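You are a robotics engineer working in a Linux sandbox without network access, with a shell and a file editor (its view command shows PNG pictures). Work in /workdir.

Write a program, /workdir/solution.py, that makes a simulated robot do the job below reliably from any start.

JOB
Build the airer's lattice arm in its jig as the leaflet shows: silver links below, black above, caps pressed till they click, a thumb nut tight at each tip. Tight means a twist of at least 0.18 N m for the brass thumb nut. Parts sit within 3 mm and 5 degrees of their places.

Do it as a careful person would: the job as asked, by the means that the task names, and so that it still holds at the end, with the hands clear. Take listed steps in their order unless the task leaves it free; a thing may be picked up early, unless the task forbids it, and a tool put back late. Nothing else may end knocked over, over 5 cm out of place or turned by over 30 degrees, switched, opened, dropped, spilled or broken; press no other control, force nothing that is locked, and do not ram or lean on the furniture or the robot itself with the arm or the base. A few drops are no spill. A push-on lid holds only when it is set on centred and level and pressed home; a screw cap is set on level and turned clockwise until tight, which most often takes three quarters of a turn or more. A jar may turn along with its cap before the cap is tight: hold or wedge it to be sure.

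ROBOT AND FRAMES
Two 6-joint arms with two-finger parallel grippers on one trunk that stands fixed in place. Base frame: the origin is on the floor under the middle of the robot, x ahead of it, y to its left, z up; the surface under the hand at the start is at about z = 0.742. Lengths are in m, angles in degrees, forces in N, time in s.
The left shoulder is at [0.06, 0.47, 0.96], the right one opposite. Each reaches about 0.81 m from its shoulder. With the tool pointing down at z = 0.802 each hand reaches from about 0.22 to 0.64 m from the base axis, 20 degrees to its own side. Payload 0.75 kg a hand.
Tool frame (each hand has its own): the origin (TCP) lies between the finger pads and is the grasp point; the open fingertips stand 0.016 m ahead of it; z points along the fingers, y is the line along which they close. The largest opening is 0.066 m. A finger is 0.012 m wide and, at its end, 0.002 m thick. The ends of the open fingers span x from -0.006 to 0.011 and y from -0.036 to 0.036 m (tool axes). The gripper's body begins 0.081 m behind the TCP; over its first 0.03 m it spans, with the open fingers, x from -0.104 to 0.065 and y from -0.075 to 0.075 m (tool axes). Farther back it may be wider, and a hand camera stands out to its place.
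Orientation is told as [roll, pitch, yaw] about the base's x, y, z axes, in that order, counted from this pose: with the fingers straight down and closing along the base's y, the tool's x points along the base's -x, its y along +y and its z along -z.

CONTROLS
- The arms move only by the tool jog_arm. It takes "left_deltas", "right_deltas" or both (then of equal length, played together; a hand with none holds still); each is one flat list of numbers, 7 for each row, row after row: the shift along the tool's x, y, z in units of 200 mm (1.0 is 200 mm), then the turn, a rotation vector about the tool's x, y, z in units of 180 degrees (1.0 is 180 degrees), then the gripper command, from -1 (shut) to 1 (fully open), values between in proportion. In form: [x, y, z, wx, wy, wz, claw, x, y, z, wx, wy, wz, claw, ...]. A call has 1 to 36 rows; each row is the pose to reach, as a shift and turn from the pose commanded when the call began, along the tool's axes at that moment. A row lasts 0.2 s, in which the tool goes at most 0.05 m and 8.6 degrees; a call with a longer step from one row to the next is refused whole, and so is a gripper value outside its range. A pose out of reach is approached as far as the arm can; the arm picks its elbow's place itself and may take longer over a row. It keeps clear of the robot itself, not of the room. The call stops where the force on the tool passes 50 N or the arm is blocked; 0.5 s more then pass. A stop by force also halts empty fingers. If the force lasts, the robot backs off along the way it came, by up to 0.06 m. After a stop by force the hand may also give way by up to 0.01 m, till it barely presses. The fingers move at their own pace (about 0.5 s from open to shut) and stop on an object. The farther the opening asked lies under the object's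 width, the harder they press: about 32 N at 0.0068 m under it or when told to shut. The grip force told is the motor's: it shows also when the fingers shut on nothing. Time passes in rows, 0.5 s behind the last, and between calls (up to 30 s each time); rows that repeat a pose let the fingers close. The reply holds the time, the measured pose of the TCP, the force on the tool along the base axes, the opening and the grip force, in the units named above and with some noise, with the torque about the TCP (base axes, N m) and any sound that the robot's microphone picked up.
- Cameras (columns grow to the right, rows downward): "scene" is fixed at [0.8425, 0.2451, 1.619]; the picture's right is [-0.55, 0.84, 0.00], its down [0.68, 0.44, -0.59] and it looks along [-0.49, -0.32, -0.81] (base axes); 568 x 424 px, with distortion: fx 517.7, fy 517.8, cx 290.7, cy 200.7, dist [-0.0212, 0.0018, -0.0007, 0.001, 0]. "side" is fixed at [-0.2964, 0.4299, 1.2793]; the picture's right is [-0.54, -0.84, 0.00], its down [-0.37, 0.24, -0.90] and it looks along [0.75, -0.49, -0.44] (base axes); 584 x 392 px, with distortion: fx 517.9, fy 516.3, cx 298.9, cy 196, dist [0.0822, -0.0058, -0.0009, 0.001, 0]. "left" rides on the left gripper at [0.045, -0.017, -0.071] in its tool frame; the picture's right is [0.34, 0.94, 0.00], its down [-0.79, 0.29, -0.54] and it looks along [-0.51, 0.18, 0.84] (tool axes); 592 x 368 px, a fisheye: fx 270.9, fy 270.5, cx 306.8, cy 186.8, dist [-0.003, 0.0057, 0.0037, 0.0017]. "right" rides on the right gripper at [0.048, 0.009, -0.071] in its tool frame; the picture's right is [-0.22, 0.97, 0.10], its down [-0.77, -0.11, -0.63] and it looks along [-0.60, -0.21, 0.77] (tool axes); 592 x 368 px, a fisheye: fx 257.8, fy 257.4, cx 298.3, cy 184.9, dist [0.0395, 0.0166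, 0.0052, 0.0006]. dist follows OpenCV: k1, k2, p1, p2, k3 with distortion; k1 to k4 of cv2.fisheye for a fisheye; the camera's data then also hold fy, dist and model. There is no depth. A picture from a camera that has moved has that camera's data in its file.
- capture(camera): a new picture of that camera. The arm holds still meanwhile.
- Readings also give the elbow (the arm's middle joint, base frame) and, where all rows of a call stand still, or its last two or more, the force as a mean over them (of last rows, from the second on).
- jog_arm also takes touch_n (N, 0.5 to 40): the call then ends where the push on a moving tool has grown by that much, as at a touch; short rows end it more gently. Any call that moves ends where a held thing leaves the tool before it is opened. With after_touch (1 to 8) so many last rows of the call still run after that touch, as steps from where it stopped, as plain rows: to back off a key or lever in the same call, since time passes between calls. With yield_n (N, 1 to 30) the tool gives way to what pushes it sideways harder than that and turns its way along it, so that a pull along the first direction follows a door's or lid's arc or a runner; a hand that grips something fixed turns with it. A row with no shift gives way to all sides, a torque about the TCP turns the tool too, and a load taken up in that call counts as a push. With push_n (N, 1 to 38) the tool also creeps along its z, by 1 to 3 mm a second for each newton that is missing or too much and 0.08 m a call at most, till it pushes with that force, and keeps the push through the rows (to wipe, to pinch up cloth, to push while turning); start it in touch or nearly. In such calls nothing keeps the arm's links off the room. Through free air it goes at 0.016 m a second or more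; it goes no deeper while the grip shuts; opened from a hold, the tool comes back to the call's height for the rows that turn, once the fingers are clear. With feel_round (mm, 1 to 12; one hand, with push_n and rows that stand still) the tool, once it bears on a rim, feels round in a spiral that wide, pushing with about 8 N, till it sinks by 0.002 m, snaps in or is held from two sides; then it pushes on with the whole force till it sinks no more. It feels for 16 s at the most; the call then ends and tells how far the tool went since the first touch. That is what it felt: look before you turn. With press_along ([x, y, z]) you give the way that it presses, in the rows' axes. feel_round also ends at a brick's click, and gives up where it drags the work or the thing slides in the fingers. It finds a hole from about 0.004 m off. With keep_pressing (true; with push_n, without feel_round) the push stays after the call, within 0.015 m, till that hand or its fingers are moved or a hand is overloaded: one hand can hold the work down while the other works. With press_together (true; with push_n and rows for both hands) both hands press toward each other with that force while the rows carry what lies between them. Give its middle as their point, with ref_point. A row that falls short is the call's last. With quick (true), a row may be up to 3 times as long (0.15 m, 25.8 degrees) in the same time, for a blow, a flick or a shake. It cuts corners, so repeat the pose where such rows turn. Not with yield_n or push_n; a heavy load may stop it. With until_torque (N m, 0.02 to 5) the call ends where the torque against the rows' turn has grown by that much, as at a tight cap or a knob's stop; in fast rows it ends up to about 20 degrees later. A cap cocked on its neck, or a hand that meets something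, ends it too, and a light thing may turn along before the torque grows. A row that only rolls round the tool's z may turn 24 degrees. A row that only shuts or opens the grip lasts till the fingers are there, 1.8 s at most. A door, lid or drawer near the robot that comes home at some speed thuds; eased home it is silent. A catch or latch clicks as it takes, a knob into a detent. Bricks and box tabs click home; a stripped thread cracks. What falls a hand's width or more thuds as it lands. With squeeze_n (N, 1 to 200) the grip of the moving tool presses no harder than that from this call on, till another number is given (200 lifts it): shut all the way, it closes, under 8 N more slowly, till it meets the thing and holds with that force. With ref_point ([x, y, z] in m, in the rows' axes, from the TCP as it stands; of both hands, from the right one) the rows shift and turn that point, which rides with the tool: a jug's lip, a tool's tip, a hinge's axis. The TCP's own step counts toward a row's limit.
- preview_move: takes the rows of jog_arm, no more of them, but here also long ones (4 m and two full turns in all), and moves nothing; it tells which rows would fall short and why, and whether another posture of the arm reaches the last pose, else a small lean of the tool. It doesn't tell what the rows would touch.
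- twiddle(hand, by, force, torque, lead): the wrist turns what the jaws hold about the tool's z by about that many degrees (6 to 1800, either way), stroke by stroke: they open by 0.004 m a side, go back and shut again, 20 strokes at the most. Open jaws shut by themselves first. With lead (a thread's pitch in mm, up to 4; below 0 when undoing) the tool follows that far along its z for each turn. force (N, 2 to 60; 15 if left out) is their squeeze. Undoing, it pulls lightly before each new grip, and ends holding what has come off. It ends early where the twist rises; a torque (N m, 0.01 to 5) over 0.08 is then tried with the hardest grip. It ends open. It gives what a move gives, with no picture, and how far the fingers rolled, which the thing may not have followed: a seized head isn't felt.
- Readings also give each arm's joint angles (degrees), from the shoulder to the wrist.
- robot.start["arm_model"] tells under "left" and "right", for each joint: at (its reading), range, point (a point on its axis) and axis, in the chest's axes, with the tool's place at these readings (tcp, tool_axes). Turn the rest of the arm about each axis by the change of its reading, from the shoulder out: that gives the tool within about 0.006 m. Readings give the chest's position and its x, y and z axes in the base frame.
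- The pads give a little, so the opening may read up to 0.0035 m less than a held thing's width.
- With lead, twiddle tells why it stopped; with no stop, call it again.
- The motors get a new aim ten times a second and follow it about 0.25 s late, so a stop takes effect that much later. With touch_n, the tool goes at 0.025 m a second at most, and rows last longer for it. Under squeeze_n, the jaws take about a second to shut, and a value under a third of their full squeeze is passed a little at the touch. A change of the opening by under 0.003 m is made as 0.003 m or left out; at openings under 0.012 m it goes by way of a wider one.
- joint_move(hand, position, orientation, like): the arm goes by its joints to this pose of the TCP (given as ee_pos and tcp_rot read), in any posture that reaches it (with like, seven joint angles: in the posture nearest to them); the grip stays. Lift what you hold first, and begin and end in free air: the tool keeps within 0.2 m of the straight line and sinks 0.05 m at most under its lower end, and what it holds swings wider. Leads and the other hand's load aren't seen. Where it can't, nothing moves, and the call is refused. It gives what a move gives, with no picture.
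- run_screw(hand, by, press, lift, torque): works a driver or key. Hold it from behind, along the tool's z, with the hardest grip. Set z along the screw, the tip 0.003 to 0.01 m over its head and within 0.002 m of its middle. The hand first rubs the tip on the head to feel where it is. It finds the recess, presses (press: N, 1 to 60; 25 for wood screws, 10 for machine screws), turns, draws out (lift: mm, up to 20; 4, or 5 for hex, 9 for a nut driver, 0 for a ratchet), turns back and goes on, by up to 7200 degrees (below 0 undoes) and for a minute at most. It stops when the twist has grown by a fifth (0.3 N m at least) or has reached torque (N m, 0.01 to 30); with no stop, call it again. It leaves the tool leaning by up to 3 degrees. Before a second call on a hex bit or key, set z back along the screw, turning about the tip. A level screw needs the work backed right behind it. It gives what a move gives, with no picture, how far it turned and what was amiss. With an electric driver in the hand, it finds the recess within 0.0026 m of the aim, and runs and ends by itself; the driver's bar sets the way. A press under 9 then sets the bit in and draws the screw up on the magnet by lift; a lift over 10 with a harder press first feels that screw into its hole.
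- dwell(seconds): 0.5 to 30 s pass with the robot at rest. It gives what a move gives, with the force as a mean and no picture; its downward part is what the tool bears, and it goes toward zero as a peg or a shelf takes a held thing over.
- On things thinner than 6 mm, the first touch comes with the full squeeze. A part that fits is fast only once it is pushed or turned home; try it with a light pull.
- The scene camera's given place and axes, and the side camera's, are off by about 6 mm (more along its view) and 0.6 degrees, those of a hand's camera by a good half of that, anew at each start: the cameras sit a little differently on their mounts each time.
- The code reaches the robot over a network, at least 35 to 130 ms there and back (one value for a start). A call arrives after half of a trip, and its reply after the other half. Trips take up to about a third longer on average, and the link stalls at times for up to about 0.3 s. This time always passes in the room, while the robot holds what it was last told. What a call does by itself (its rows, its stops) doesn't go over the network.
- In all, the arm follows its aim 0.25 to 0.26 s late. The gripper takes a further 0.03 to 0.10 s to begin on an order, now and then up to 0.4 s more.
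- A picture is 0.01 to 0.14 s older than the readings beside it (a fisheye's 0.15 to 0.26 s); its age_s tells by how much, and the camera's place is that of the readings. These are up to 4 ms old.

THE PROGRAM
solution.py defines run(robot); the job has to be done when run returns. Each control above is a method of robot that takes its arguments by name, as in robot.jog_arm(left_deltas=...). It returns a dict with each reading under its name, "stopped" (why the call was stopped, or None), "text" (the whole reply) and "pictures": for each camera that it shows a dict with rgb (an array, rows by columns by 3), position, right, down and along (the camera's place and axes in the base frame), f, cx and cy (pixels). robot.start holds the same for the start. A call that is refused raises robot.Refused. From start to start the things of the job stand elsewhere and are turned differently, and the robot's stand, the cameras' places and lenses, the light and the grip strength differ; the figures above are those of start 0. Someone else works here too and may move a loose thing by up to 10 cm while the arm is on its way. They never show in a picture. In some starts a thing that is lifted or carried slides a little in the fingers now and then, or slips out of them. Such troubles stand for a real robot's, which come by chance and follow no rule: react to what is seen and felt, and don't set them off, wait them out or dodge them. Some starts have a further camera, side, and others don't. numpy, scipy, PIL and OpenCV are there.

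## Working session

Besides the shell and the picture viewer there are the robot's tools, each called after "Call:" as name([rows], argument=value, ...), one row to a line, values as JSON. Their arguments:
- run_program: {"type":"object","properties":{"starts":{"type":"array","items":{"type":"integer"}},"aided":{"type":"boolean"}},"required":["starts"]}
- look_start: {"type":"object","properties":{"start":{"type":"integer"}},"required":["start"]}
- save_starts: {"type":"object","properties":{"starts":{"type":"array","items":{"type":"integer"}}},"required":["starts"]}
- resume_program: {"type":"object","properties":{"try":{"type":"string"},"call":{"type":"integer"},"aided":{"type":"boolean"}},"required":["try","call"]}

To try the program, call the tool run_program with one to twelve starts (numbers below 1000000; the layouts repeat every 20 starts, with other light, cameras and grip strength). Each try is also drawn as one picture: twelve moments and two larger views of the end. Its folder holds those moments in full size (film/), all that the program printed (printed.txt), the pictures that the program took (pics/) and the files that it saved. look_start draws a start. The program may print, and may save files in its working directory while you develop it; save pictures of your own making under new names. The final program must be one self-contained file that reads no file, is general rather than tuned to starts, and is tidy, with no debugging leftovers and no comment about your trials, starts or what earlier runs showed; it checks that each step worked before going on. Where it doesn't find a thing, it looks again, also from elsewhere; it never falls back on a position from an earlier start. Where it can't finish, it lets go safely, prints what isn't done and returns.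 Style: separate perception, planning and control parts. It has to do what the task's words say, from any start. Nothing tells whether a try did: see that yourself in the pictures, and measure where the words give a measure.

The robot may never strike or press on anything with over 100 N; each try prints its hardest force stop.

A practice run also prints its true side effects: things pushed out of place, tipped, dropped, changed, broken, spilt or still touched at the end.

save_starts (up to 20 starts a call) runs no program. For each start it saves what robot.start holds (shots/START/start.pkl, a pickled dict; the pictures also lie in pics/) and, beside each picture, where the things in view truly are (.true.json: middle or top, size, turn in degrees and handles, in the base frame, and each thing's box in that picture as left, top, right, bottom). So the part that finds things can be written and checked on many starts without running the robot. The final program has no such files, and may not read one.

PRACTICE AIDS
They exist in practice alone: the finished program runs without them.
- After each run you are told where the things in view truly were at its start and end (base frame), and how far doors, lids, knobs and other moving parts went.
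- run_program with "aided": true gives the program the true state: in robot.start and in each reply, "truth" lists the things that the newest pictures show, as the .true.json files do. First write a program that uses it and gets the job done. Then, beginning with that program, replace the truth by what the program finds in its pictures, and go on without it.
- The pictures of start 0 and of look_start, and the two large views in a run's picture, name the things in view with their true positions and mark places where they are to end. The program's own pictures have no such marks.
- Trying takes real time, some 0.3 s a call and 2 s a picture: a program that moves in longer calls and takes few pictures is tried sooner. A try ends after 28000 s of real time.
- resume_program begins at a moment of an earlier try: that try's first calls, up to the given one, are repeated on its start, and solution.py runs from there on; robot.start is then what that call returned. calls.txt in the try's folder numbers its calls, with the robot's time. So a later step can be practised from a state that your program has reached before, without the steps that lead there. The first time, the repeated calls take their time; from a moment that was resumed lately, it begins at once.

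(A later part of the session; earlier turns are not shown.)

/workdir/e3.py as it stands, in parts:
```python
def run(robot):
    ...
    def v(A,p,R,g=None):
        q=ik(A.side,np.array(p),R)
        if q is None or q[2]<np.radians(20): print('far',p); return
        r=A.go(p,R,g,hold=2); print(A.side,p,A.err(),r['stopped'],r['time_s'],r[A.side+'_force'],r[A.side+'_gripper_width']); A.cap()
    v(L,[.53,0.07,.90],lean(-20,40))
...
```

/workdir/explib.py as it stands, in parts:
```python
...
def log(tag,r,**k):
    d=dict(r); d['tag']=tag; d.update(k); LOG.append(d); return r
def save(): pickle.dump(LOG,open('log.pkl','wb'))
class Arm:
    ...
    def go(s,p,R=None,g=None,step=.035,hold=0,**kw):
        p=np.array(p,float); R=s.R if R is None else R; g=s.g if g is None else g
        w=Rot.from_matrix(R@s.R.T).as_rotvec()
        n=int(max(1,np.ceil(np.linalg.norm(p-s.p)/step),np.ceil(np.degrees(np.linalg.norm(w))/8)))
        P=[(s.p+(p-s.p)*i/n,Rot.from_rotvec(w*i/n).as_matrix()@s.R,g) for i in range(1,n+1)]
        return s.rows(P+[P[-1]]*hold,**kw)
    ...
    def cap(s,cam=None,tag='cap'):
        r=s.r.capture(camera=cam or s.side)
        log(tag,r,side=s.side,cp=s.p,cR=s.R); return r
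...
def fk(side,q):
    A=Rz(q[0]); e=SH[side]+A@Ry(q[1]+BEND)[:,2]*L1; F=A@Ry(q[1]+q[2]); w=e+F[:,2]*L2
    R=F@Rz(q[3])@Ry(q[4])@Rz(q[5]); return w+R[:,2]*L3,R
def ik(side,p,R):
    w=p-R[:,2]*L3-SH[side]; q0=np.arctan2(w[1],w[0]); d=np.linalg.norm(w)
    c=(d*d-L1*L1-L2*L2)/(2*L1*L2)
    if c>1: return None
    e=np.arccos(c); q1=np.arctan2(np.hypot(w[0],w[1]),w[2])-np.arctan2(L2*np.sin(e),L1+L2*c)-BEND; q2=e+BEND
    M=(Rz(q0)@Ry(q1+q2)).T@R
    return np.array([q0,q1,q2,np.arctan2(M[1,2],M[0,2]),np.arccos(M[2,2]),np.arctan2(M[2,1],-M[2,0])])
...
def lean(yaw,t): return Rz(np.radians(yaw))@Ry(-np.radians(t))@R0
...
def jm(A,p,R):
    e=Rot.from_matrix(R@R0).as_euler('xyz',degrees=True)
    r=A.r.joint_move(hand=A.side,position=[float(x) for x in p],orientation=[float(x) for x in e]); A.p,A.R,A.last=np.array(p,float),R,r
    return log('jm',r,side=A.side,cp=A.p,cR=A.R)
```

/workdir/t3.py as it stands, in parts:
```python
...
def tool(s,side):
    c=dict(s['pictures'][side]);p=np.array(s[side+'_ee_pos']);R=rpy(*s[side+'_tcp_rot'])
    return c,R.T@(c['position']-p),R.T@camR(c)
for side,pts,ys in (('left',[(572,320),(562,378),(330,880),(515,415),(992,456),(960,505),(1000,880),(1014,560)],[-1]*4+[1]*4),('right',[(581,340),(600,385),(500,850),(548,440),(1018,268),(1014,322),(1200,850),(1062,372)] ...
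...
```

View /workdir/v/a.png

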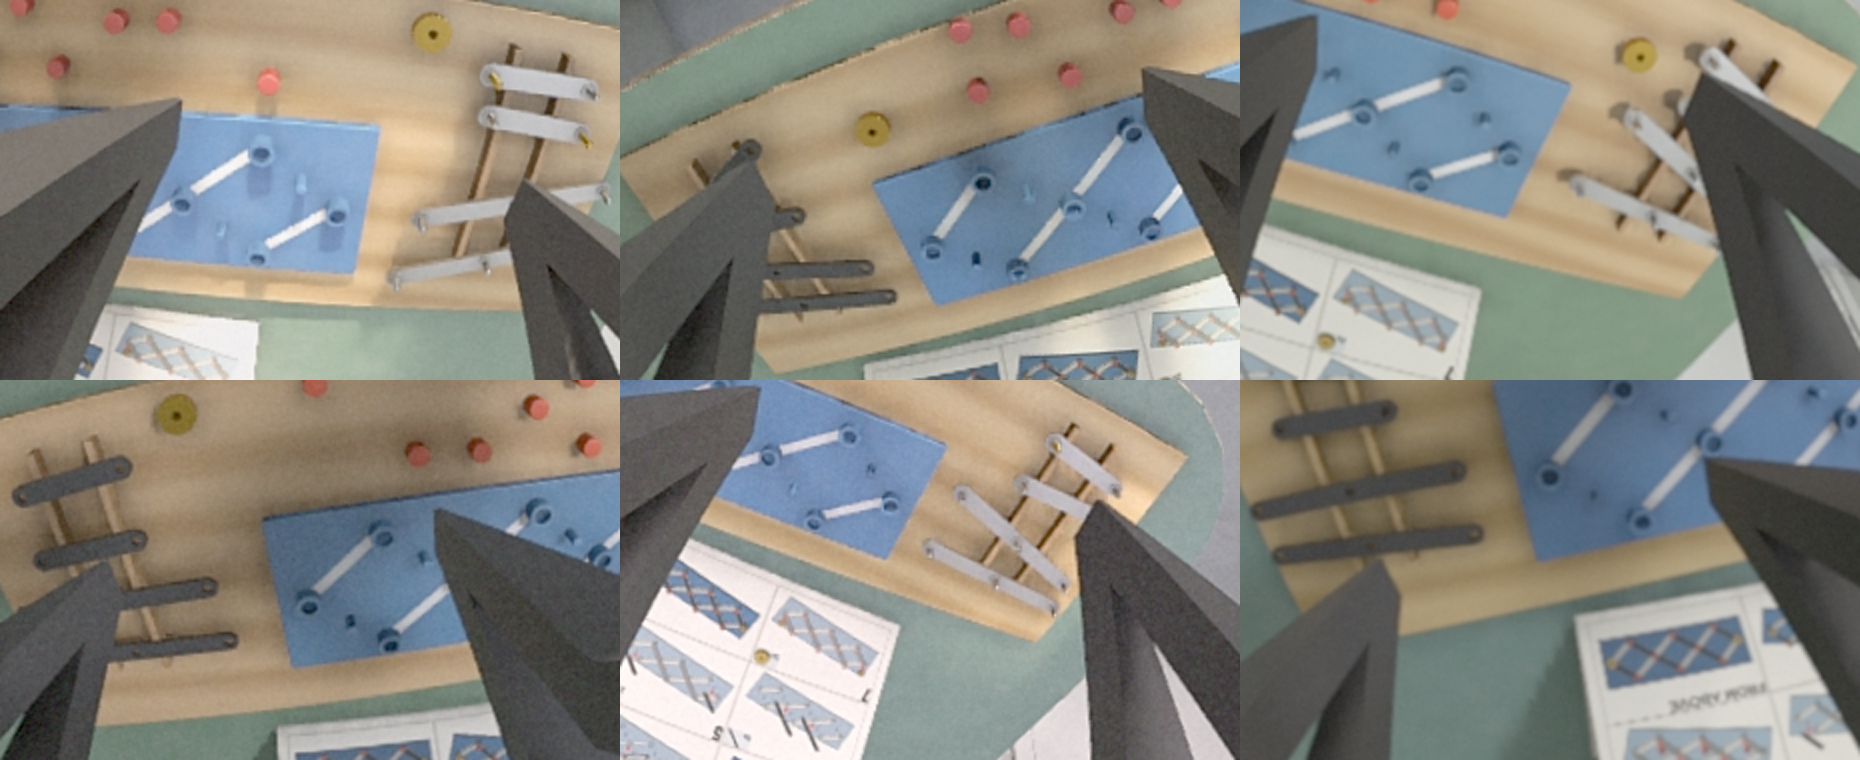

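```bash
cd /workdir; mkdir -p src; cat > src/00_head.py <<'E'
"""Builds the airer's lattice arm in its jig with two hands.

The leaflet's order is kept: long and short silver links, long and short black
links, eight caps, two thumb nuts.  Every grasp and every fit is guided by the
camera of the hand that does it, since the arms' own readings are too coarse.

Parts of this file: geometry, shapes of the things, perception, planning,
control, and the job itself.  Lengths are in metres and angles in radians.
"""
import itertools

import cv2
import numpy as np
from scipy.spatial.transform import Rotation

MM = 0.001
DEG = np.pi / 180
UP = np.array([0.0, 0.0, 1.0])
SIDES = ("left", "right")


class Failed(Exception):
    """A step did not work; the text says why."""


# =============================================================================
# Geometry
# =============================================================================

def rot_y(angle):
    c, s = np.cos(angle), np.sin(angle)
    return np.array([[c, 0, s], [0, 1, 0], [-s, 0, c]])


def rot_z(angle):
    c, s = np.cos(angle), np.sin(angle)
    return np.array([[c, -s, 0], [s, c, 0], [0, 0, 1]])


def rot(vector):
    return cv2.Rodrigues(np.array(vector, float))[0]


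def rotvec(matrix):
    return Rotation.from_matrix(matrix).as_rotvec()


def norm(vectors):
    return np.linalg.norm(vectors, axis=-1)


def unit(vectors):
    return vectors / np.maximum(norm(vectors), 1e-12)[..., None]


def wrap(angle, period=2 * np.pi):
    return (angle + period / 2) % period - period / 2


def grid(*axes):
    """All combinations of the values on the axes, one a row."""
    return np.stack(np.meshgrid(*axes, indexing="ij"), -1).reshape(-1, len(axes))


def segment_distance(points, a, b):
    """Distance of points from the segments a-b; the arguments broadcast."""
    span = b - a
    along = np.sum((points - a) * span, -1) / np.maximum(np.sum(span * span, -1), 1e-12)
    return norm(points - a - np.clip(along, 0, 1)[..., None] * span)


class Pose:
    """A rigid motion: position p and axes R."""

    def __init__(self, p=(0, 0, 0), R=None):
        self.p = np.array(p, float)
        self.R = np.eye(3) if R is None else R

    def __matmul__(self, other):
        return Pose(self.p + self.R @ other.p, self.R @ other.R)

    def __call__(self, points):
        return np.asarray(points, float) @ self.R.T + self.p

    def inverse(self):
        return Pose(-self.R.T @ self.p, self.R.T)

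    def shifted(self, shift):
        return Pose(self.p + shift, self.R)

    def raised(self, height):
        return self.shifted(height * UP)

    def nudged(self, step):
        """Shifted by step[:3] and turned by step[3:6], both in the outer frame."""
        return Pose(self.p + step[:3], rot(step[3:6]) @ self.R)

    def step_to(self, other):
        return np.r_[other.p - self.p, rotvec(other.R @ self.R.T)]

    @property
    def yaw(self):
        return np.arctan2(self.R[1, 0], self.R[0, 0])

    @property
    def tilt(self):
        return np.arccos(np.clip(self.R[2, 2], -1, 1))


def jacobian(function, x, steps):
    """The function's value at x and its derivatives, one a column."""
    value = function(x)
    columns = [(function(x + step * axis) - value) / step
               for step, axis in zip(steps, np.eye(len(x)))]
    return value, np.stack(columns, -1)


E
cat > src/20_vision.py <<'E'
# =============================================================================
# Perception: pictures and the fitting of outlines
# =============================================================================

class Picture:
    """One picture, its lens and the place that the robot tells for the camera."""

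    def __init__(self, data):
        self.focal = np.array([data["f"], data.get("fy", data["f"])])
        self.centre = np.array([data["cx"], data["cy"]])
        self.fisheye = data.get("model") == "fisheye"
        self.dist = np.array(data.get("dist", np.zeros(5)), float)
        u, _, vt = np.linalg.svd(np.c_[data["right"], data["down"], data["along"]])
        self.told = Pose(data["position"], u @ vt)
        self.rgb = cv2.GaussianBlur(np.asarray(data["rgb"], np.float32), (0, 0), 0.7)
        self.log = np.log(self.rgb + 6)
        self.usable = np.zeros(self.rgb.shape[:2], np.uint8)
        self.usable[3:-3, 3:-3] = 1
        if self.fisheye:
            self._cut_dark_corners()

    def _cut_dark_corners(self):
        rows, columns = np.indices(self.usable.shape)
        radius = np.hypot(columns - self.centre[0], rows - self.centre[1])
        lit = radius[self.rgb.max(2) > 20]
        if lit.size:
            self.usable[radius > np.percentile(lit, 99.9) - 5] = 0

    def project(self, points):
        """Pixels of points that are given in the camera's frame."""
        xy, z = points[..., :2], points[..., 2]
        if self.fisheye:
            off_axis = np.maximum(norm(xy), 1e-9)
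            angle = np.arctan2(off_axis, z)
            bend = np.polyval(np.r_[self.dist[::-1], 1], np.minimum(angle, 1.5) ** 2)
            flat = xy * (angle * bend / off_axis)[..., None]
        else:
            k1, k2, p1, p2, k3 = self.dist
            flat = xy / np.maximum(z, 1e-3)[..., None]
            x, y = np.moveaxis(np.clip(flat, -1, 1), -1, 0)
            r2 = x * x + y * y
            flat = flat * (1 + r2 * (k1 + r2 * (k2 + r2 * k3)))[..., None] + np.stack(
                [2 * p1 * x * y + p2 * (r2 + 2 * x * x), p1 * (r2 + 2 * y * y) + 2 * p2 * x * y], -1)
        return flat * self.focal + self.centre

    def rays(self, pixels):
        """Unit directions of pixels in the camera's frame."""
        flat = ((np.asarray(pixels, float) - self.centre) / self.focal).reshape(-1, 1, 2)
        undistort = cv2.fisheye.undistortPoints if self.fisheye else cv2.undistortPoints
        flat = undistort(flat, np.eye(3), self.dist)[:, 0]
        return unit(np.c_[flat, np.ones(len(flat))])

    def shows(self, pixels):
        return sample(self.usable, pixels, cv2.INTER_NEAREST) > 0


def sample(image, pixels, mode=cv2.INTER_LINEAR):
    """The image's values at an array of pixels."""
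    flat = np.clip(pixels, -9, 9999).reshape(-1, 2).astype(np.float32)
    count = len(flat)
    block = np.resize(flat, (count // 512 + 1, 512, 2))
    values = cv2.remap(image, block, None, mode, borderMode=cv2.BORDER_REPLICATE)
    return values.reshape((-1,) + image.shape[2:])[:count].reshape(pixels.shape[:-1] + image.shape[2:])


def edge_pixels(picture, edges, points=None):
    """Pixels of edges (camera frame), and the directions there from inside to outside."""
    points = edges.points if points is None else points
    pixels = picture.project(points)
    along = unit(picture.project(points + 1e-4 * edges.along) - pixels)
    across = np.stack([along[..., 1], -along[..., 0]], -1)
    outward = picture.project(points + 1e-4 * edges.outward) - pixels
    return pixels, across * np.where(np.sum(across * outward, -1) < 0, -1, 1)[..., None]


def contrast_of(change, contrast):
    """How well a change of log colour matches the expected one (any, where that is zero)."""
    return np.where(norm(contrast) > 0, np.sum(change * contrast, -1), norm(change) / np.sqrt(3))


def edge_support(picture, edges, points, width):
    """For each placing of the edges' points, the summed evidence in the picture."""
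    pixels, across = edge_pixels(picture, edges, points)
    change = sample(picture.log, pixels - width * across) - sample(picture.log, pixels + width * across)
    return np.sum(np.tanh(contrast_of(change, edges.contrast) / 0.4) * picture.shows(pixels), -1)


def measure_edges(picture, edges, reach):
    """Seeks each edge within reach (pixels): where it is, its normal, and whether found."""
    pixels, across = edge_pixels(picture, edges)
    offsets = np.arange(-reach - 3, reach + 3.01, 0.5)
    line = pixels[:, None] + offsets[:, None] * across[:, None]
    side = (across[:, ::-1] * [1, -1])[:, None]
    profile = sum(sample(picture.rgb, line + k * side) for k in (-1, 0, 1)) / 3
    logs = np.log(profile + 6)
    strength = contrast_of(logs[:, :-6] - logs[:, 6:], edges.contrast[:, None])
    change = profile[:, :-6] - profile[:, 6:]
    offsets = offsets[3:-3]
    rows = np.arange(len(pixels))
    nearness = np.exp(-0.5 * (offsets / reach) ** 2) * (abs(offsets) <= reach)
    best = np.argmax(strength * nearness, 1)
    slope = np.sum((profile[:, 1:-5] - profile[:, 5:-1]) * unit(change[rows, best])[:, None], -1)
    close = abs(np.arange(len(offsets)) - best[:, None]) <= 2
    peak = np.argmax(np.where(close, slope, -np.inf), 1)
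    before, top, after = (slope[rows, peak + k] for k in (-1, 0, 1))
    fraction = np.clip(0.5 * (after - before) / np.maximum(2 * top - before - after, 1e-6), -1, 1)
    seen = pixels + (offsets[peak] + 0.5 * fraction)[:, None] * across
    found = (strength[rows, best] > 0.1) & (top > 4) & picture.shows(pixels) & picture.shows(seen)
    return seen, across, found


class Fit:
    """The parameters that lay a model's edges on the edges in pictures.

    model(x) lists (picture, edges in that camera's frame), and spread tells how
    far x may be from zero, as standard deviations or as a covariance.
    """

    EDGE_NOISE = 0.7

    def __init__(self, model, spread, reaches=(6, 3, 2), start=None):
        spread = np.asarray(spread, float)
        prior = np.diag(spread ** -2) if spread.ndim == 1 else np.linalg.inv(spread)
        self.x = np.zeros(len(prior)) if start is None else np.array(start, float)
        for reach in reaches:
            self._improve(model, prior, reach)

    def _improve(self, model, prior, reach):
        placed = model(self.x)
        seen, across, found = (np.concatenate(column) for column in
                               zip(*(measure_edges(picture, edges, reach) for picture, edges in placed)))

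        def misses(x):
            pixels = np.concatenate([picture.project(edges.points) for picture, edges in model(x)])
            return np.sum((pixels - seen) * across, -1)

        miss, slopes = jacobian(misses, self.x, np.full(len(self.x), 1e-5))
        step = np.zeros(len(self.x))
        for tolerance in np.geomspace(reach, max(0.5, reach / 5), 6):
            weight = found / (1 + ((miss + slopes @ step) / tolerance) ** 2) ** 2 / self.EDGE_NOISE ** 2
            self.information = (slopes.T * weight) @ slopes
            self.covariance = np.linalg.inv(self.information + prior)
            step = -self.covariance @ ((slopes.T * weight) @ miss + prior @ self.x)
        self.x = self.x + step
        self.miss = miss + slopes @ step
        self.agrees = found & (abs(self.miss) < 1.0)
        self.shown = np.concatenate([picture.shows(picture.project(edges.points)) for picture, edges in placed])
        self.count = int(self.agrees.sum())
        self.share = self.count / max(1, self.shown.sum())


E
cat > src/10_edges.py <<'E'
# =============================================================================
# Shapes of the things
# =============================================================================

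# How log RGB inside an outline differs from log RGB outside it.
ANY = np.zeros(3)
DARKER = np.full(3, -1 / 3)
BLUER = np.array([-1.0, 0.0, 1.0])
REDDER = np.array([1.0, -1.0, 0.0])
YELLOWER = np.array([0.5, 0.5, -1.0])


class Edges:
    """Points on outlines, with the direction along and out of each, and its contrast."""

    def __init__(self, points, along, outward, contrast):
        self.points = np.asarray(points, float)
        self.along, self.outward, self.contrast = (
            np.broadcast_to(np.asarray(v, float), self.points.shape) for v in (along, outward, contrast))

    def __len__(self):
        return len(self.points)

    def __getitem__(self, chosen):
        return Edges(self.points[chosen], self.along[chosen], self.outward[chosen], self.contrast[chosen])

    def placed(self, pose, scale=1.0):
        return Edges(pose(self.points * scale), self.along @ pose.R.T, self.outward @ pose.R.T, self.contrast)

    @staticmethod
    def join(parts):
        return Edges(*(np.concatenate([getattr(part, name) for part in parts])
                       for name in ("points", "along", "outward", "contrast")))

    @staticmethod
    def line(a, b, outward, contrast, count):
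        a, b = np.asarray(a, float), np.asarray(b, float)
        shares = (np.arange(count)[:, None] + 0.5) / count
        return Edges(a + shares * (b - a), unit(b - a), outward, contrast)

    @staticmethod
    def arc(centre, radius, contrast, count, first=0.0, sweep=2 * np.pi):
        angle = first + sweep * (np.arange(count) + 0.5) / count
        radial = np.c_[np.cos(angle), np.sin(angle), np.zeros(count)]
        return Edges(np.asarray(centre) + radius * radial, np.cross(UP, radial), radial, contrast)


E
cat > dev.py <<'E'
import glob,pickle,sys,json,os
for _f in sorted(glob.glob('/workdir/src/*.py')): exec(compile(open(_f).read(),_f,'exec'))
np.set_printoptions(precision=2,suppress=True,linewidth=200)
def start(i): return pickle.load(open(f'/workdir/shots/{i}/start.pkl','rb'))
def truth(i):
    T={}
    for f in glob.glob(f'/workdir/shots/{i}/pics/*.true.json'):
        for t in json.load(open(f))['things']: T[(t['name'],tuple(t['centre']))]=t
    return list(T.values())
def readpose(r,side): return Pose(r[side+'_ee_pos'],Rotation.from_euler('xyz',r[side+'_tcp_rot'],degrees=True).as_matrix()@np.diag([-1.,1,-1]))
def draw(pic,edges_list,s=2,box=None,g=.7,agrees=None):
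    im=(255*(np.clip(pic.rgb[:,:,::-1],0,255)/255.)**g).astype(np.uint8)
    im[pic.usable==0]=im[pic.usable==0]*.6+np.array([40,0,40])
    x0,y0,x1,y1=[int(v) for v in (box if box is not None else (0,0,im.shape[1],im.shape[0]))]
    im=cv2.warpAffine(im,np.array([[s,0,(.5-x0)*s-.5],[0,s,(.5-y0)*s-.5]],float),(int((x1-x0)*s),int((y1-y0)*s)),flags=cv2.INTER_CUBIC)
    for k,e in enumerate(edges_list):
        uv=(pic.project(e.points if hasattr(e,'points') else e)-[x0,y0]+.5)*s-.5
        for j,(u,v) in enumerate(uv):
            col=[(0,255,0),(0,255,255),(255,0,255),(255,255,0)][k%4]
            if agrees is not None and k==0 and not agrees[j]: col=(0,0,255)
            if abs(u)<5000 and abs(v)<5000: cv2.circle(im,(int(u*16),int(v*16)),14,col,-1,cv2.LINE_AA,4)
    return im
def mont(ims,n,out='/workdir/v/a.png'):
    ims=list(ims); h=max(i.shape[0] for i in ims); w=max(i.shape[1] for i in ims)
    ims=[np.pad(i,((0,h-i.shape[0]),(0,w-i.shape[1]),(0,0))) for i in ims]
    while len(ims)%n: ims.append(ims[0]*0)
    cv2.imwrite(out,np.vstack([np.hstack(ims[i:i+n]) for i in range(0,len(ims),n)]))
E
cat > t4.py <<'E'
from dev import *
def fing(g,w,camy):
    xa,xb,zt,zb,xc,ya,xd,yd,xe,y0=g*MM; P=[]
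    for s in(-1,1):
        f=lambda x,y,z:(x,s*(w/2+y+y0),z)
        P.append(Edges.line(f(xa,ya,zt),f(xd,yd,-.016),(1,s,0),DARKER,20))
        if s*camy<w/2-.004:
            P.append(Edges.line(f(xa-.001,0,zt),f(xb+.001,0,zb),(0,-s,1),DARKER,12))
            P.append(Edges.line(f(xb,0,zb),f(xc,0,-.03),(0,-s,0),DARKER,25))
        elif s*camy>w/2+.004 and w>.008: P.append(Edges.line(f(xa,0,zt),f(xe,0,-.03),(0,-s,0),DARKER,25))
    return Edges.join(P)
groups=[]
for i in range(40):
    s=start(i)
    for side in SIDES:
        p=Picture(s['pictures'][side]); groups.append([readpose(s,side).inverse()@p.told,[(p,.066)],np.zeros(6)])
for run in('003_start0','005_start0'):
  L=pickle.load(open(f'runs/{run}/log.pkl','rb'))
  for a,b in zip(L,L[1:]):
    if b['tag']=='cap' and a['tag']!='cap' and a[b['side']+'_gripper_width']<.06:
        groups[b['side']=='right'][1].append((Picture(b['pictures'][b['side']]),a[b['side']+'_gripper_width']))
g=np.array([8,-2,16,16,-9,.7,15,12,18,0.])
def model(G,g): return lambda x:[(p,fing(g+x[6:]*1e3 if len(x)>6 else g,w,G[0].p[1]).placed(G[0].nudged(x).inverse())) for p,w in G[1]]
sp=[2*MM]*3+[.35*DEG]*3
for it in range(8):
    H=np.eye(10)*1e4;b=np.zeros(10);sh=[]
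    for G in groups:
        if it in(0,3):
            p,e=model(G,g)(np.zeros(6))[0]; a=np.arange(-6,6.1,1)*MM; C=grid(a,a,a[::2]*1.5)
            G[2]=np.r_[G[0].R@C[np.argmax(edge_support(p,e,e.points-C[:,None],3))],0,0,0]
        f=Fit(model(G,g),sp+[1e-6]*10,(12,8) if it<3 else (4,2),np.r_[G[2],np.zeros(10)]); G[2]=f.x[:6]; sh.append(f.share)
        I=f.information+np.diag(np.r_[np.array(sp)**-2,np.zeros(10)])
        H+=I[6:,6:]-I[6:,:6]@np.linalg.solve(I[:6,:6],I[:6,6:]); b+=f.x[6:]*1e12
    g=g+np.linalg.solve(H,b)*1e3; print(g,np.mean(sh),np.min(sh))
print(np.sqrt(np.diag(np.linalg.inv(H)))*1e3)
X=np.array([np.r_[G[0].R.T@G[2][:3]*1e3,G[2][3:]/DEG] for G in groups]); print(X.mean(0),X.std(0),abs(X).max(0)); print(X[0::2].mean(0),X[1::2].mean(0),X[:2])
M=model(groups[0],g)(groups[0][2])[:4]+model(groups[1],g)(groups[1][2])[:2]
mont([draw(p,[e],2,(150,90,460,280)) for p,e in M],3)
E
time python3 t4.py
```

```text
[  7.96  -3.12  19.09  19.14 -10.76  -1.16  15.95  11.05  21.1    0.95] 0.8070951426845994 0.4649122807017544
[  7.66  -3.77  20.21  20.25 -11.73  -1.82  16.15  10.46  22.39   1.39] 0.845487433212553 0.4956140350877193
[  7.45  -4.15  20.87  20.93 -12.31  -2.14  16.23  10.06  22.98   1.67] 0.844341171262462 0.4956140350877193
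[  7.55  -4.43  21.25  21.34 -12.85  -3.04  16.22   9.81  23.95   1.98] 0.8079276187844172 0.2719298245614035
[  7.61  -4.56  21.61  21.72 -13.26  -3.62  16.24   9.64  24.72   2.14] 0.8029642367295133 0.32456140350877194
[  7.66  -4.55  21.77  21.89 -13.48  -3.9   16.3    9.54  25.15   2.21] 0.80249998720547 0.4473684210526316
[  7.71  -4.47  21.75  21.89 -13.58  -3.99  16.33   9.52  25.38   2.21] 0.7966448264038158 0.5043859649122807
[  7.77  -4.31  21.54  21.69 -13.55  -3.92  16.35   9.56  25.33   2.15] 0.7893461227456038 0.49122807017543857
[0.25 0.27 0.33 0.33 0.29 0.23 0.24 0.21 0.55 0.09]
[-0.18  0.09  0.05  0.02 -0.03 -0.01] [1.88 1.71 4.68 0.9  0.24 0.3 ] [ 4.83  3.75 14.24  1.62  0.69  0.69]
[ 0.17 -0.23 -0.41  0.84  0.04 -0.21] [-0.53  0.41  0.51 -0.81 -0.09  0.18] [[ 0.05 -1.92  0.96 -0.48  0.69  0.16]
 [ 0.85  1.06  1.77 -1.28  0.09 -0.03]]
real	0m15.533s
user	0m14.421s
sys	0m1.524s
```

View /workdir/v/a.png

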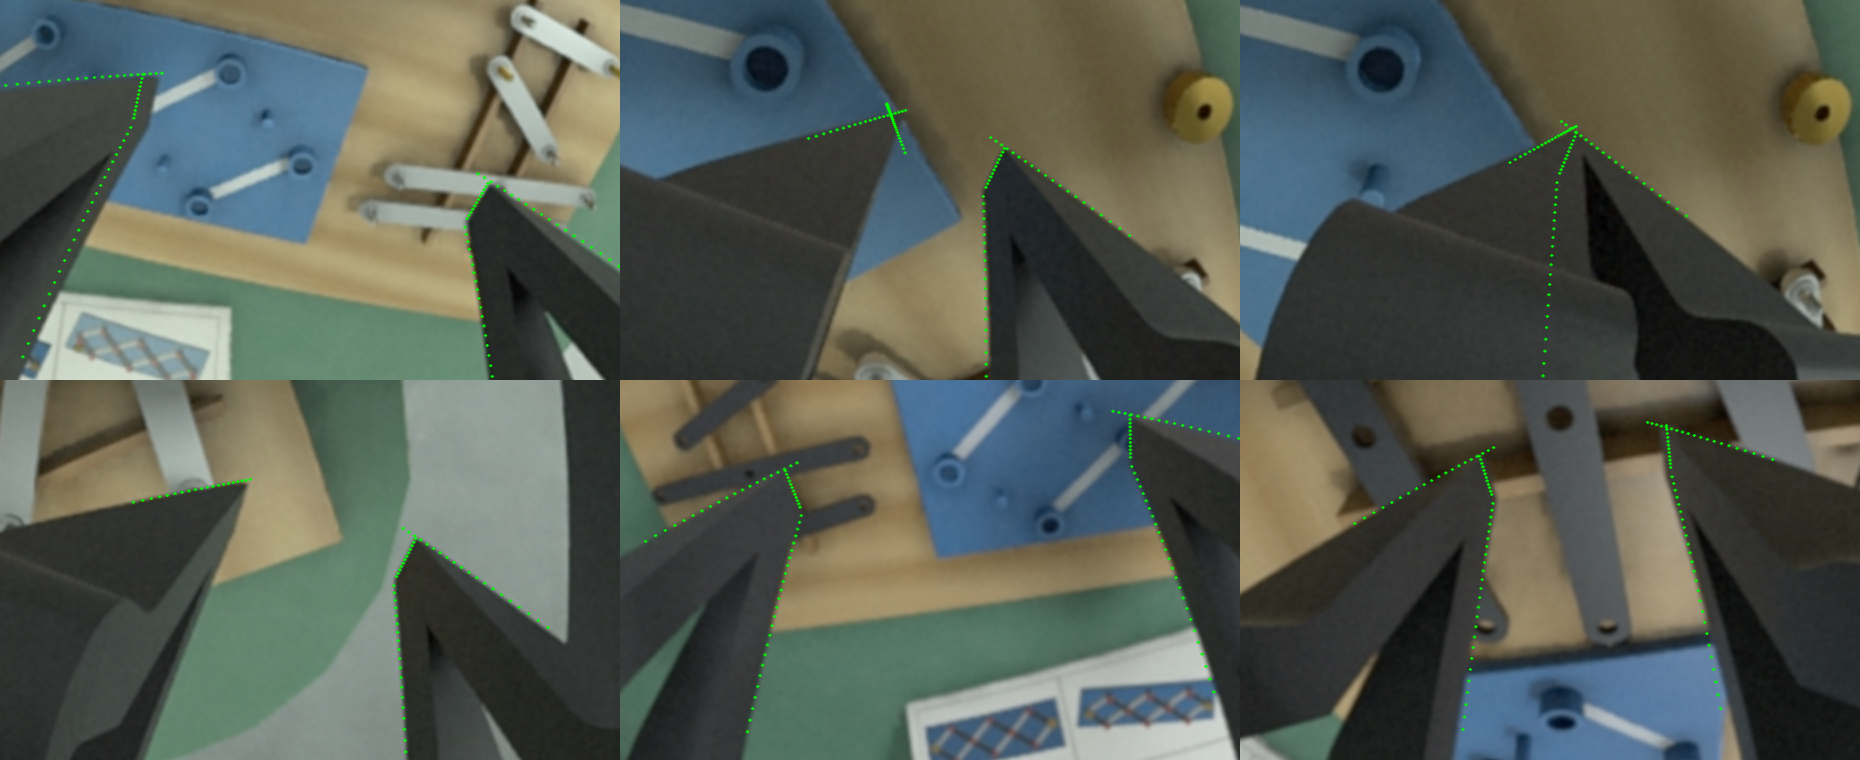

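```bash
cd /workdir; python3 - <<'E'
s=open('t4.py').read()
s=s.replace("xa,xb,zt,zb,xc,ya,xd,yd,xe,y0=g*MM","xa,xb,zt,zb,xc,ya,xd,yd,yc,y0=g*MM")
s=s.replace("f(xc,0,-.03)","f(xc,yc,-.03)").replace("        elif s*camy>w/2+.004","        elif 0 and s*camy>w/2+.004").replace("if s*camy<w/2-.004:","if s*camy<w/2-.008 and w>.012:")
s=s.replace("g=np.array([8,-2,16,16,-9,.7,15,12,18,0.])","g=np.array([8,-2,16,16,-9,.7,15,12,4,0.])")
s=s.replace("range(8)","range(12)")
open('t4.py','w').write(s)
E
time python3 t4.py
```

```text
[ 7.61 -3.32 18.98 18.89 -4.4  -0.85 15.2  11.81  0.06  0.73] 0.46955477755426545 0.18848167539267016
[ 7.89 -3.19 18.67 18.57 -1.81 -0.75 15.37 12.22 -1.46  0.6 ] 0.6345846998454043 0.3298429319371728
[ 8.25 -2.7  17.42 17.4  -0.88 -0.12 15.46 12.55 -1.69  0.19] 0.6716475929839097 0.40350877192982454
[ 8.66 -1.97 16.34 16.28 -0.65  0.53 15.61 13.22 -1.4  -0.13] 0.6900796337885492 0.2807017543859649
[ 8.8  -1.65 15.77 15.72 -0.85  0.88 15.57 13.6  -1.18 -0.32] 0.6994763974982491 0.2631578947368421
[ 8.9  -1.4  15.33 15.3  -1.45  1.15 15.53 13.83 -0.87 -0.46] 0.7022858383924355 0.24561403508771928
[ 8.96 -1.15 14.99 14.98 -2.98  1.44 15.48 14.09 -0.26 -0.59] 0.7079360587949807 0.2807017543859649
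[ 8.94 -1.07 14.9  14.92 -4.53  1.6  15.42 14.28  0.3  -0.63] 0.7174230249890636 0.34210526315789475
[ 8.88 -1.06 14.94 14.95 -6.17  1.73 15.36 14.44  0.85 -0.61] 0.7253463326475085 0.3333333333333333
[ 8.75 -1.2  15.21 15.23 -7.77  1.76 15.29 14.56  1.33 -0.5 ] 0.7351291133047149 0.3508771929824561
[ 8.63 -1.37 15.46 15.48 -9.06  1.77 15.22 14.66  1.69 -0.39] 0.7451764418644663 0.3684210526315789
[  8.52  -1.54  15.71  15.74 -10.34   1.73  15.16  14.73   2.06  -0.27] 0.7541161359512221 0.35964912280701755
[0.26 0.29 0.38 0.38 0.33 0.22 0.24 0.23 0.1  0.11]
[-0.56  0.07  0.01 -0.01 -0.02 -0.16] [1.68 1.9  4.62 0.42 0.14 0.33] [ 4.24  4.51 10.47  1.18  0.35  0.82]
[-0.49 -0.44 -0.13 -0.11 -0.01 -0.13] [-0.63  0.58  0.14  0.08 -0.03 -0.19] [[ 0.97 -1.67 -2.54  0.37  0.1   0.37]
 [ 1.8   0.98  0.37  0.08 -0.26 -0.05]]
real	0m18.633s
user	0m17.926s
sys	0m1.191s
```

View /workdir/v/a.png

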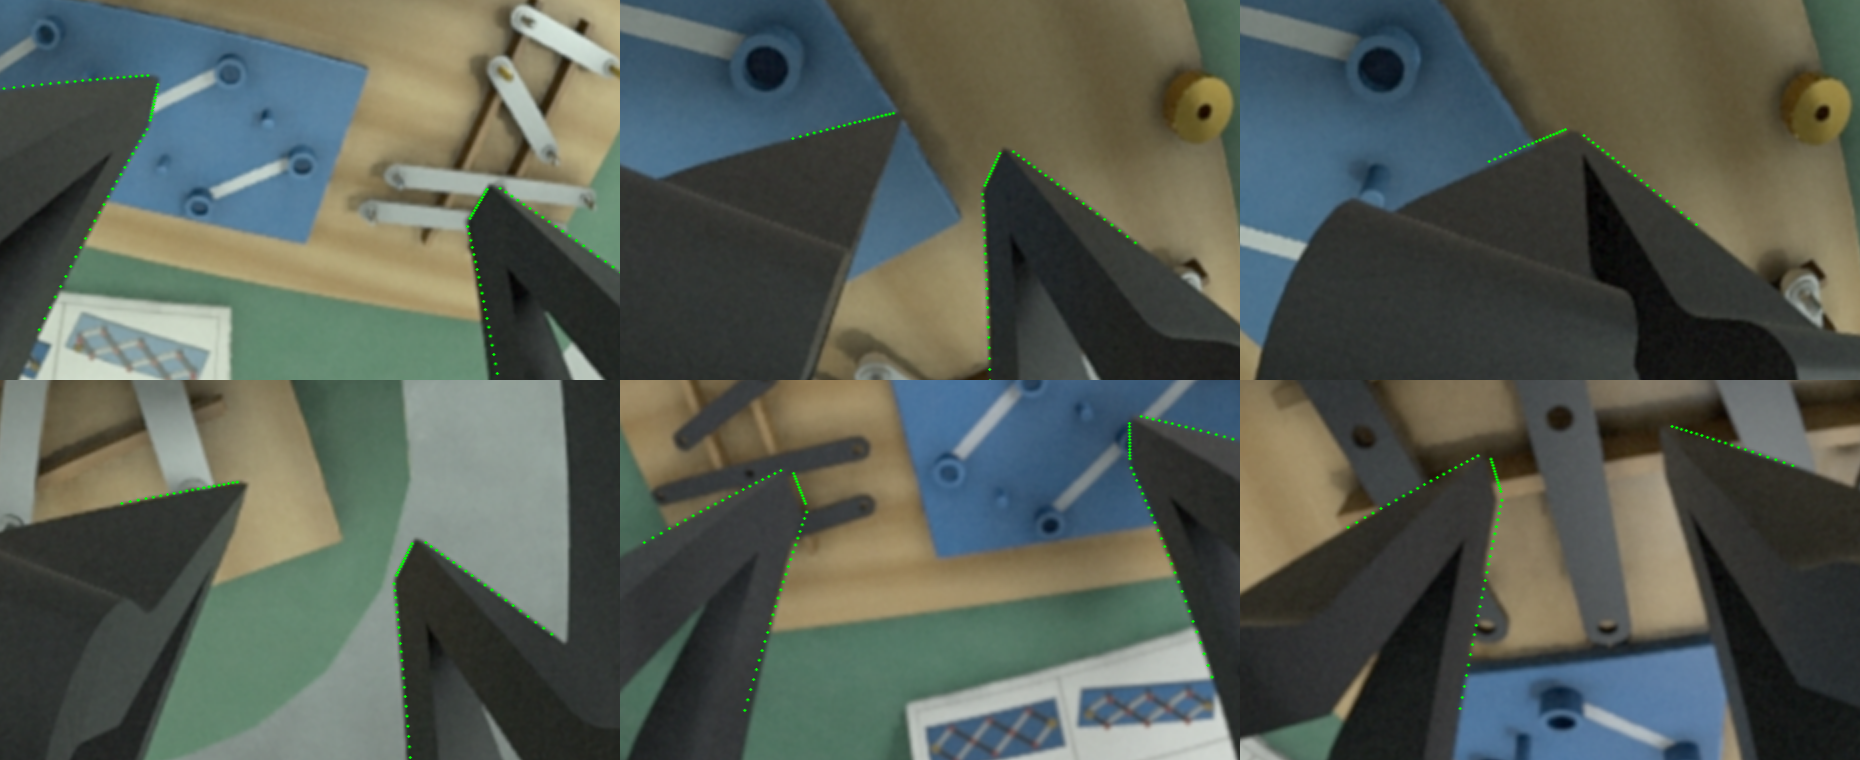

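```bash
cd /workdir; python3 - <<'E'
s=open('t4.py').read()
s=s.replace("g=np.array([8,-2,16,16,-9,.7,15,12,4,0.])","g=np.array([8.4,-1.7,16,16,-17,1.6,15,14.7,4,0.])")
s=s.replace("G[0].nudged(x).inverse()","(G[0]@Pose().nudged(x)).inverse()").replace("G[0].R@C[","C[").replace("G[0].R.T@G[2][:3]","G[2][:3]").replace("sp=[2*MM]*3","sp=[1.8*MM,1.8*MM,4*MM]")
s=s.replace("(12,8) if it<3","(6,4) if it<6").replace("range(12)","range(16)").replace("if it in(0,3)","if it in(0,3,8)")
open('t4.py','w').write(s)
E
time python3 t4.py | tail -9
```

```text
[  8.64  -1.11  15.11  15.17 -17.17   2.25  15.02  15.32   4.4   -0.11] 0.9178984071895201 0.6578947368421053
[  8.64  -1.11  15.11  15.17 -17.18   2.25  15.02  15.32   4.41  -0.11] 0.9182273545579411 0.6578947368421053
[  8.64  -1.11  15.11  15.17 -17.17   2.25  15.02  15.33   4.4   -0.11] 0.9178984071895201 0.6578947368421053
[  8.64  -1.11  15.11  15.17 -17.18   2.24  15.02  15.33   4.4   -0.11] 0.9180080563123271 0.6578947368421053
[  8.64  -1.11  15.11  15.17 -17.17   2.25  15.02  15.33   4.41  -0.11] 0.917788758066713 0.6578947368421053
[0.31 0.32 0.42 0.42 0.41 0.17 0.27 0.23 0.08 0.07]
[-0.4  -0.02 -0.11 -0.    0.1  -0.03] [1.8  1.85 4.51 0.16 0.15 0.23] [ 4.57  4.17 13.37  0.43  0.47  0.74]
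[-0.53 -0.36 -0.72  0.03  0.12 -0.03] [-0.26  0.33  0.5  -0.03  0.09 -0.04] [[-0.66 -1.74 -3.88  0.13  0.47  0.31]
 [ 1.7   0.59  1.44 -0.14  0.38  0.21]]
real	0m25.220s
user	0m24.294s
sys	0m1.539s
```

View /workdir/v/a.png

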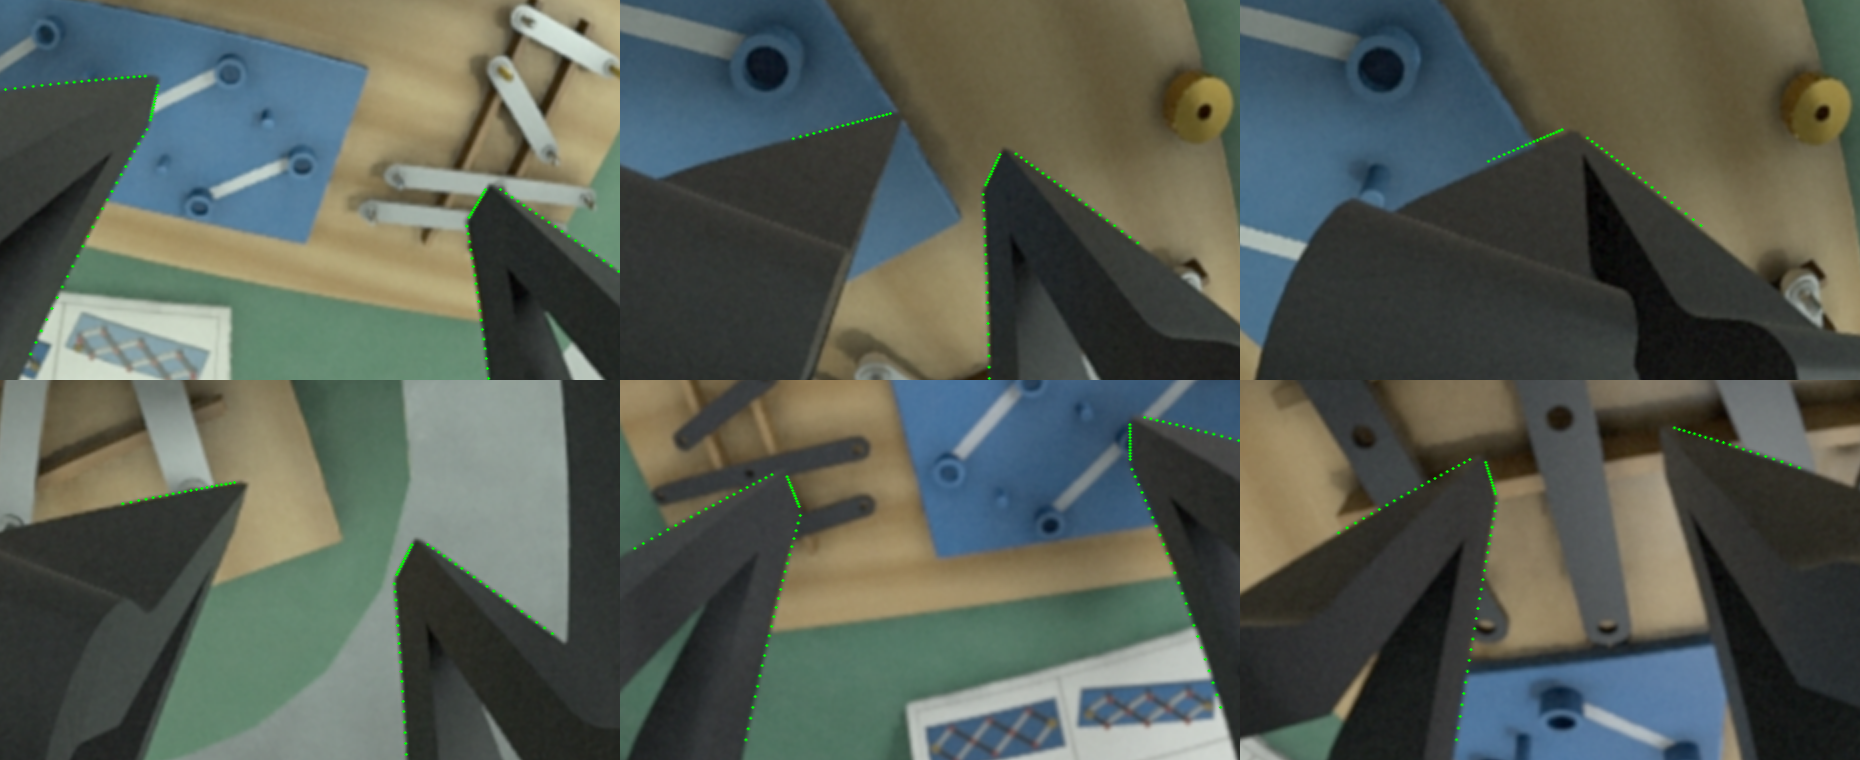

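```bash
cd /workdir
cat > e4.py <<'E'
def run(robot):
    A={s:Arm(robot,s) for s in('left','right')}; log('start',robot.start); rng=np.random.default_rng(1)
    T=robot.start['truth']; c=(np.mean([t['centre'] for t in T if 'silver' in t['name']],0)+np.mean([t['centre'] for t in T if 'black' in t['name']],0))/2+[.04,0,0]
    for s,sg in(('left',1),('right',-1)): jm(A[s],[.33,sg*.33,.97],lean(-sg*20,0))
    for s,sg in(('left',1),('right',-1)):
        a=A[s];n=0
        a.go([.4,sg*.15,.95])
        while n<22:
            p=c+[rng.uniform(-.04,.06),sg*rng.uniform(-.08,.16),rng.uniform(.085,.17)]
            R=lean(-sg*rng.uniform(-60,100),rng.uniform(-10,35))@Rot.from_rotvec([rng.normal()*.07,0,0]).as_matrix()
            q=ik(s,p,R)
            if q is None or q[2]<np.radians(30): continue
            a.go(p,R,rng.choice([1,1,.3]),hold=2); a.cap(); n+=1
            if n%11==0:
                for k in range(5): a.go(*fk(s,q+np.radians(rng.uniform(-1.5,1.5,6))),hold=2); a.cap()
        a.go([.4,sg*.2,.95],lean(-sg*20,0)); a.go([.33,sg*.33,.97])
    save()
E
cat explib.py e4.py > solution.py
```

```text
(no output)
```

Call:
run_program(starts=[0,1,12], aided=true)

```text
start 0: the program ran to its end; ended at 166 s after 136 calls; force stops 0; side effects: none; picture: runs/006_start0/film.png
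truly, at the start (base frame, m): long silver link middle [0.459, 0.272, 0.773], turned 99.0 degrees; long silver link middle [0.427, 0.278, 0.773], turned 100.0 degrees; short silver link middle [0.371, 0.268, 0.775], turned 57.0 degrees; short silver link middle [0.318, 0.274, 0.775], turned -93.0 degrees; long black link middle [0.49, -0.329, 0.769], turned 99.0 degrees; long black link middle [0.441, -0.324, 0.769], turned 92.0 degrees; short black link middle [0.396, -0.327, 0.769], turned -69.0 degrees; short black link middle [0.346, -0.329, 0.769], turned -104.0 degrees; red pivot cap middle [0.305, 0.079, 0.759], turned -165.0 degrees; red pivot cap middle [0.272, -0.043, 0.748], turned 62.0 degrees; red pivot cap middle [0.309, -0.052, 0.759], turned -50.0 degrees; red pivot cap middle [0.323, -0.123, 0.759], turned -29.0 degrees; red pivot cap middle [0.342, 0.038, 0.759], turned 68.0 degrees; red pivot cap middle [0.366, 0.012, 0.759], turned 56.0 degrees; brass thumb nut middle [0.29, 0.167, 0.759], turned 177.0 degrees; red pivot cap middle [0.344, -0.064, 0.759], turned -175.0 degrees
truly, at the end (base frame, m): long silver link middle [0.459, 0.272, 0.773], turned 99.0 degrees; long silver link middle [0.427, 0.278, 0.773], turned 100.0 degrees; short silver link middle [0.371, 0.268, 0.775], turned 57.0 degrees; short silver link middle [0.318, 0.274, 0.775], turned -93.0 degrees; long black link middle [0.49, -0.329, 0.769], turned 99.0 degrees; long black link middle [0.441, -0.324, 0.769], turned 92.0 degrees; short black link middle [0.396, -0.327, 0.769], turned -69.0 degrees; short black link middle [0.346, -0.329, 0.769], turned -104.0 degrees; red pivot cap middle [0.305, 0.079, 0.759], turned -165.0 degrees; red pivot cap middle [0.272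, -0.043, 0.748], turned 62.0 degrees; red pivot cap middle [0.309, -0.052, 0.759], turned -50.0 degrees; red pivot cap middle [0.323, -0.123, 0.759], turned -29.0 degrees; red pivot cap middle [0.342, 0.038, 0.759], turned 68.0 degrees; red pivot cap middle [0.366, 0.012, 0.759], turned 56.0 degrees; brass thumb nut middle [0.29, 0.167, 0.759], turned 177.0 degrees; red pivot cap middle [0.344, -0.064, 0.759], turned -175.0 degrees

start 1: the program ran to its end; ended at 150 s after 136 calls; force stops 0; side effects: none; picture: runs/006_start1/film.png
truly, at the start (base frame, m): long silver link middle [0.532, 0.322, 0.78], turned 112.0 degrees; long silver link middle [0.472, 0.326, 0.78], turned 109.0 degrees; short silver link middle [0.403, 0.317, 0.781], turned -90.0 degrees; short silver link middle [0.372, 0.309, 0.781], turned 94.0 degrees; long black link middle [0.554, -0.282, 0.775], turned -99.0 degrees; long black link middle [0.512, -0.288, 0.775], turned -103.0 degrees; short black link middle [0.462, -0.286, 0.775], turned -91.0 degrees; short black link middle [0.415, -0.288, 0.775], turned 119.0 degrees; red pivot cap middle [0.326, 0.091, 0.754], turned 100.0 degrees; red pivot cap middle [0.374, 0.059, 0.765], turned 123.0 degrees; red pivot cap middle [0.368, -0.047, 0.765], turned -152.0 degrees; red pivot cap middle [0.361, -0.086, 0.765], turned -93.0 degrees; red pivot cap middle [0.409, 0.129, 0.765], turned -113.0 degrees; red pivot cap middle [0.377, 0.024, 0.765], turned -8.0 degrees; brass thumb nut middle [0.356, 0.228, 0.765], turned 35.0 degrees; red pivot cap middle [0.414, -0.021, 0.765], turned 94.0 degrees
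truly, at the end (base frame, m): long silver link middle [0.532, 0.322, 0.78], turned 112.0 degrees; long silver link middle [0.472, 0.326, 0.78], turned 109.0 degrees; short silver link middle [0.403, 0.317, 0.781], turned -90.0 degrees; short silver link middle [0.372, 0.309, 0.781], turned 94.0 degrees; long black link middle [0.554, -0.282, 0.775], turned -99.0 degrees; long black link middle [0.512, -0.288, 0.775], turned -103.0 degrees; short black link middle [0.462, -0.286, 0.775], turned -91.0 degrees; short black link middle [0.415, -0.288, 0.775], turned 119.0 degrees; red pivot cap middle [0.326, 0.091, 0.754], turned 100.0 degrees; red pivot cap middle [0.374, 0.059, 0.765], turned 123.0 degrees; red pivot cap middle [0.368, -0.047, 0.765], turned -152.0 degrees; red pivot cap middle [0.361, -0.086, 0.765], turned -93.0 degrees; red pivot cap middle [0.409, 0.129, 0.765], turned -113.0 degrees; red pivot cap middle [0.377, 0.024, 0.765], turned -8.0 degrees; brass thumb nut middle [0.356, 0.228, 0.765], turned 35.0 degrees; red pivot cap middle [0.414, -0.021, 0.765], turned 94.0 degrees

start 12: the program ran to its end; ended at 156 s after 136 calls; force stops 0; side effects: none; picture: runs/006_start12/film.png
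truly, at the start (base frame, m): long silver link middle [0.453, 0.332, 0.774], turned 97.0 degrees; long silver link middle [0.395, 0.327, 0.774], turned -89.0 degrees; short silver link middle [0.348, 0.322, 0.776], turned -65.0 degrees; short silver link middle [0.3, 0.317, 0.776], turned 96.0 degrees; long black link middle [0.503, -0.288, 0.769], turned -93.0 degrees; long black link middle [0.455, -0.294, 0.769], turned 100.0 degrees; short black link middle [0.414, -0.296, 0.769], turned 84.0 degrees; short black link middle [0.366, -0.299, 0.769], turned -81.0 degrees; red pivot cap middle [0.267, 0.066, 0.75], turned 94.0 degrees; red pivot cap middle [0.305, 0.068, 0.76], turned 90.0 degrees; red pivot cap middle [0.274, -0.055, 0.749], turned 74.0 degrees; red pivot cap middle [0.348, -0.114, 0.76], turned 135.0 degrees; red pivot cap middle [0.335, 0.118, 0.76], turned -163.0 degrees; red pivot cap middle [0.329, 0.045, 0.76], turned 28.0 degrees; brass thumb nut middle [0.323, 0.18, 0.76], turned -173.0 degrees; red pivot cap middle [0.34, -0.001, 0.76], turned 118.0 degrees
truly, at the end (base frame, m): long silver link middle [0.453, 0.332, 0.774], turned 97.0 degrees; long silver link middle [0.395, 0.327, 0.774], turned -89.0 degrees; short silver link middle [0.348, 0.322, 0.776], turned -65.0 degrees; short silver link middle [0.3, 0.317, 0.776], turned 96.0 degrees; long black link middle [0.503, -0.288, 0.769], turned -93.0 degrees; long black link middle [0.455, -0.294, 0.769], turned 100.0 degrees; short black link middle [0.414, -0.296, 0.769], turned 84.0 degrees; short black link middle [0.366, -0.299, 0.769], turned -81.0 degrees; red pivot cap middle [0.267, 0.066, 0.75], turned 94.0 degrees; red pivot cap middle [0.305, 0.068, 0.76],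 turned 90.0 degrees; red pivot cap middle [0.274, -0.055, 0.749], turned 74.0 degrees; red pivot cap middle [0.348, -0.114, 0.76], turned 135.0 degrees; red pivot cap middle [0.335, 0.118, 0.76], turned -163.0 degrees; red pivot cap middle [0.329, 0.045, 0.76], turned 28.0 degrees; brass thumb nut middle [0.323, 0.18, 0.76], turned -173.0 degrees; red pivot cap middle [0.34, -0.001, 0.76], turned 118.0 degrees
```

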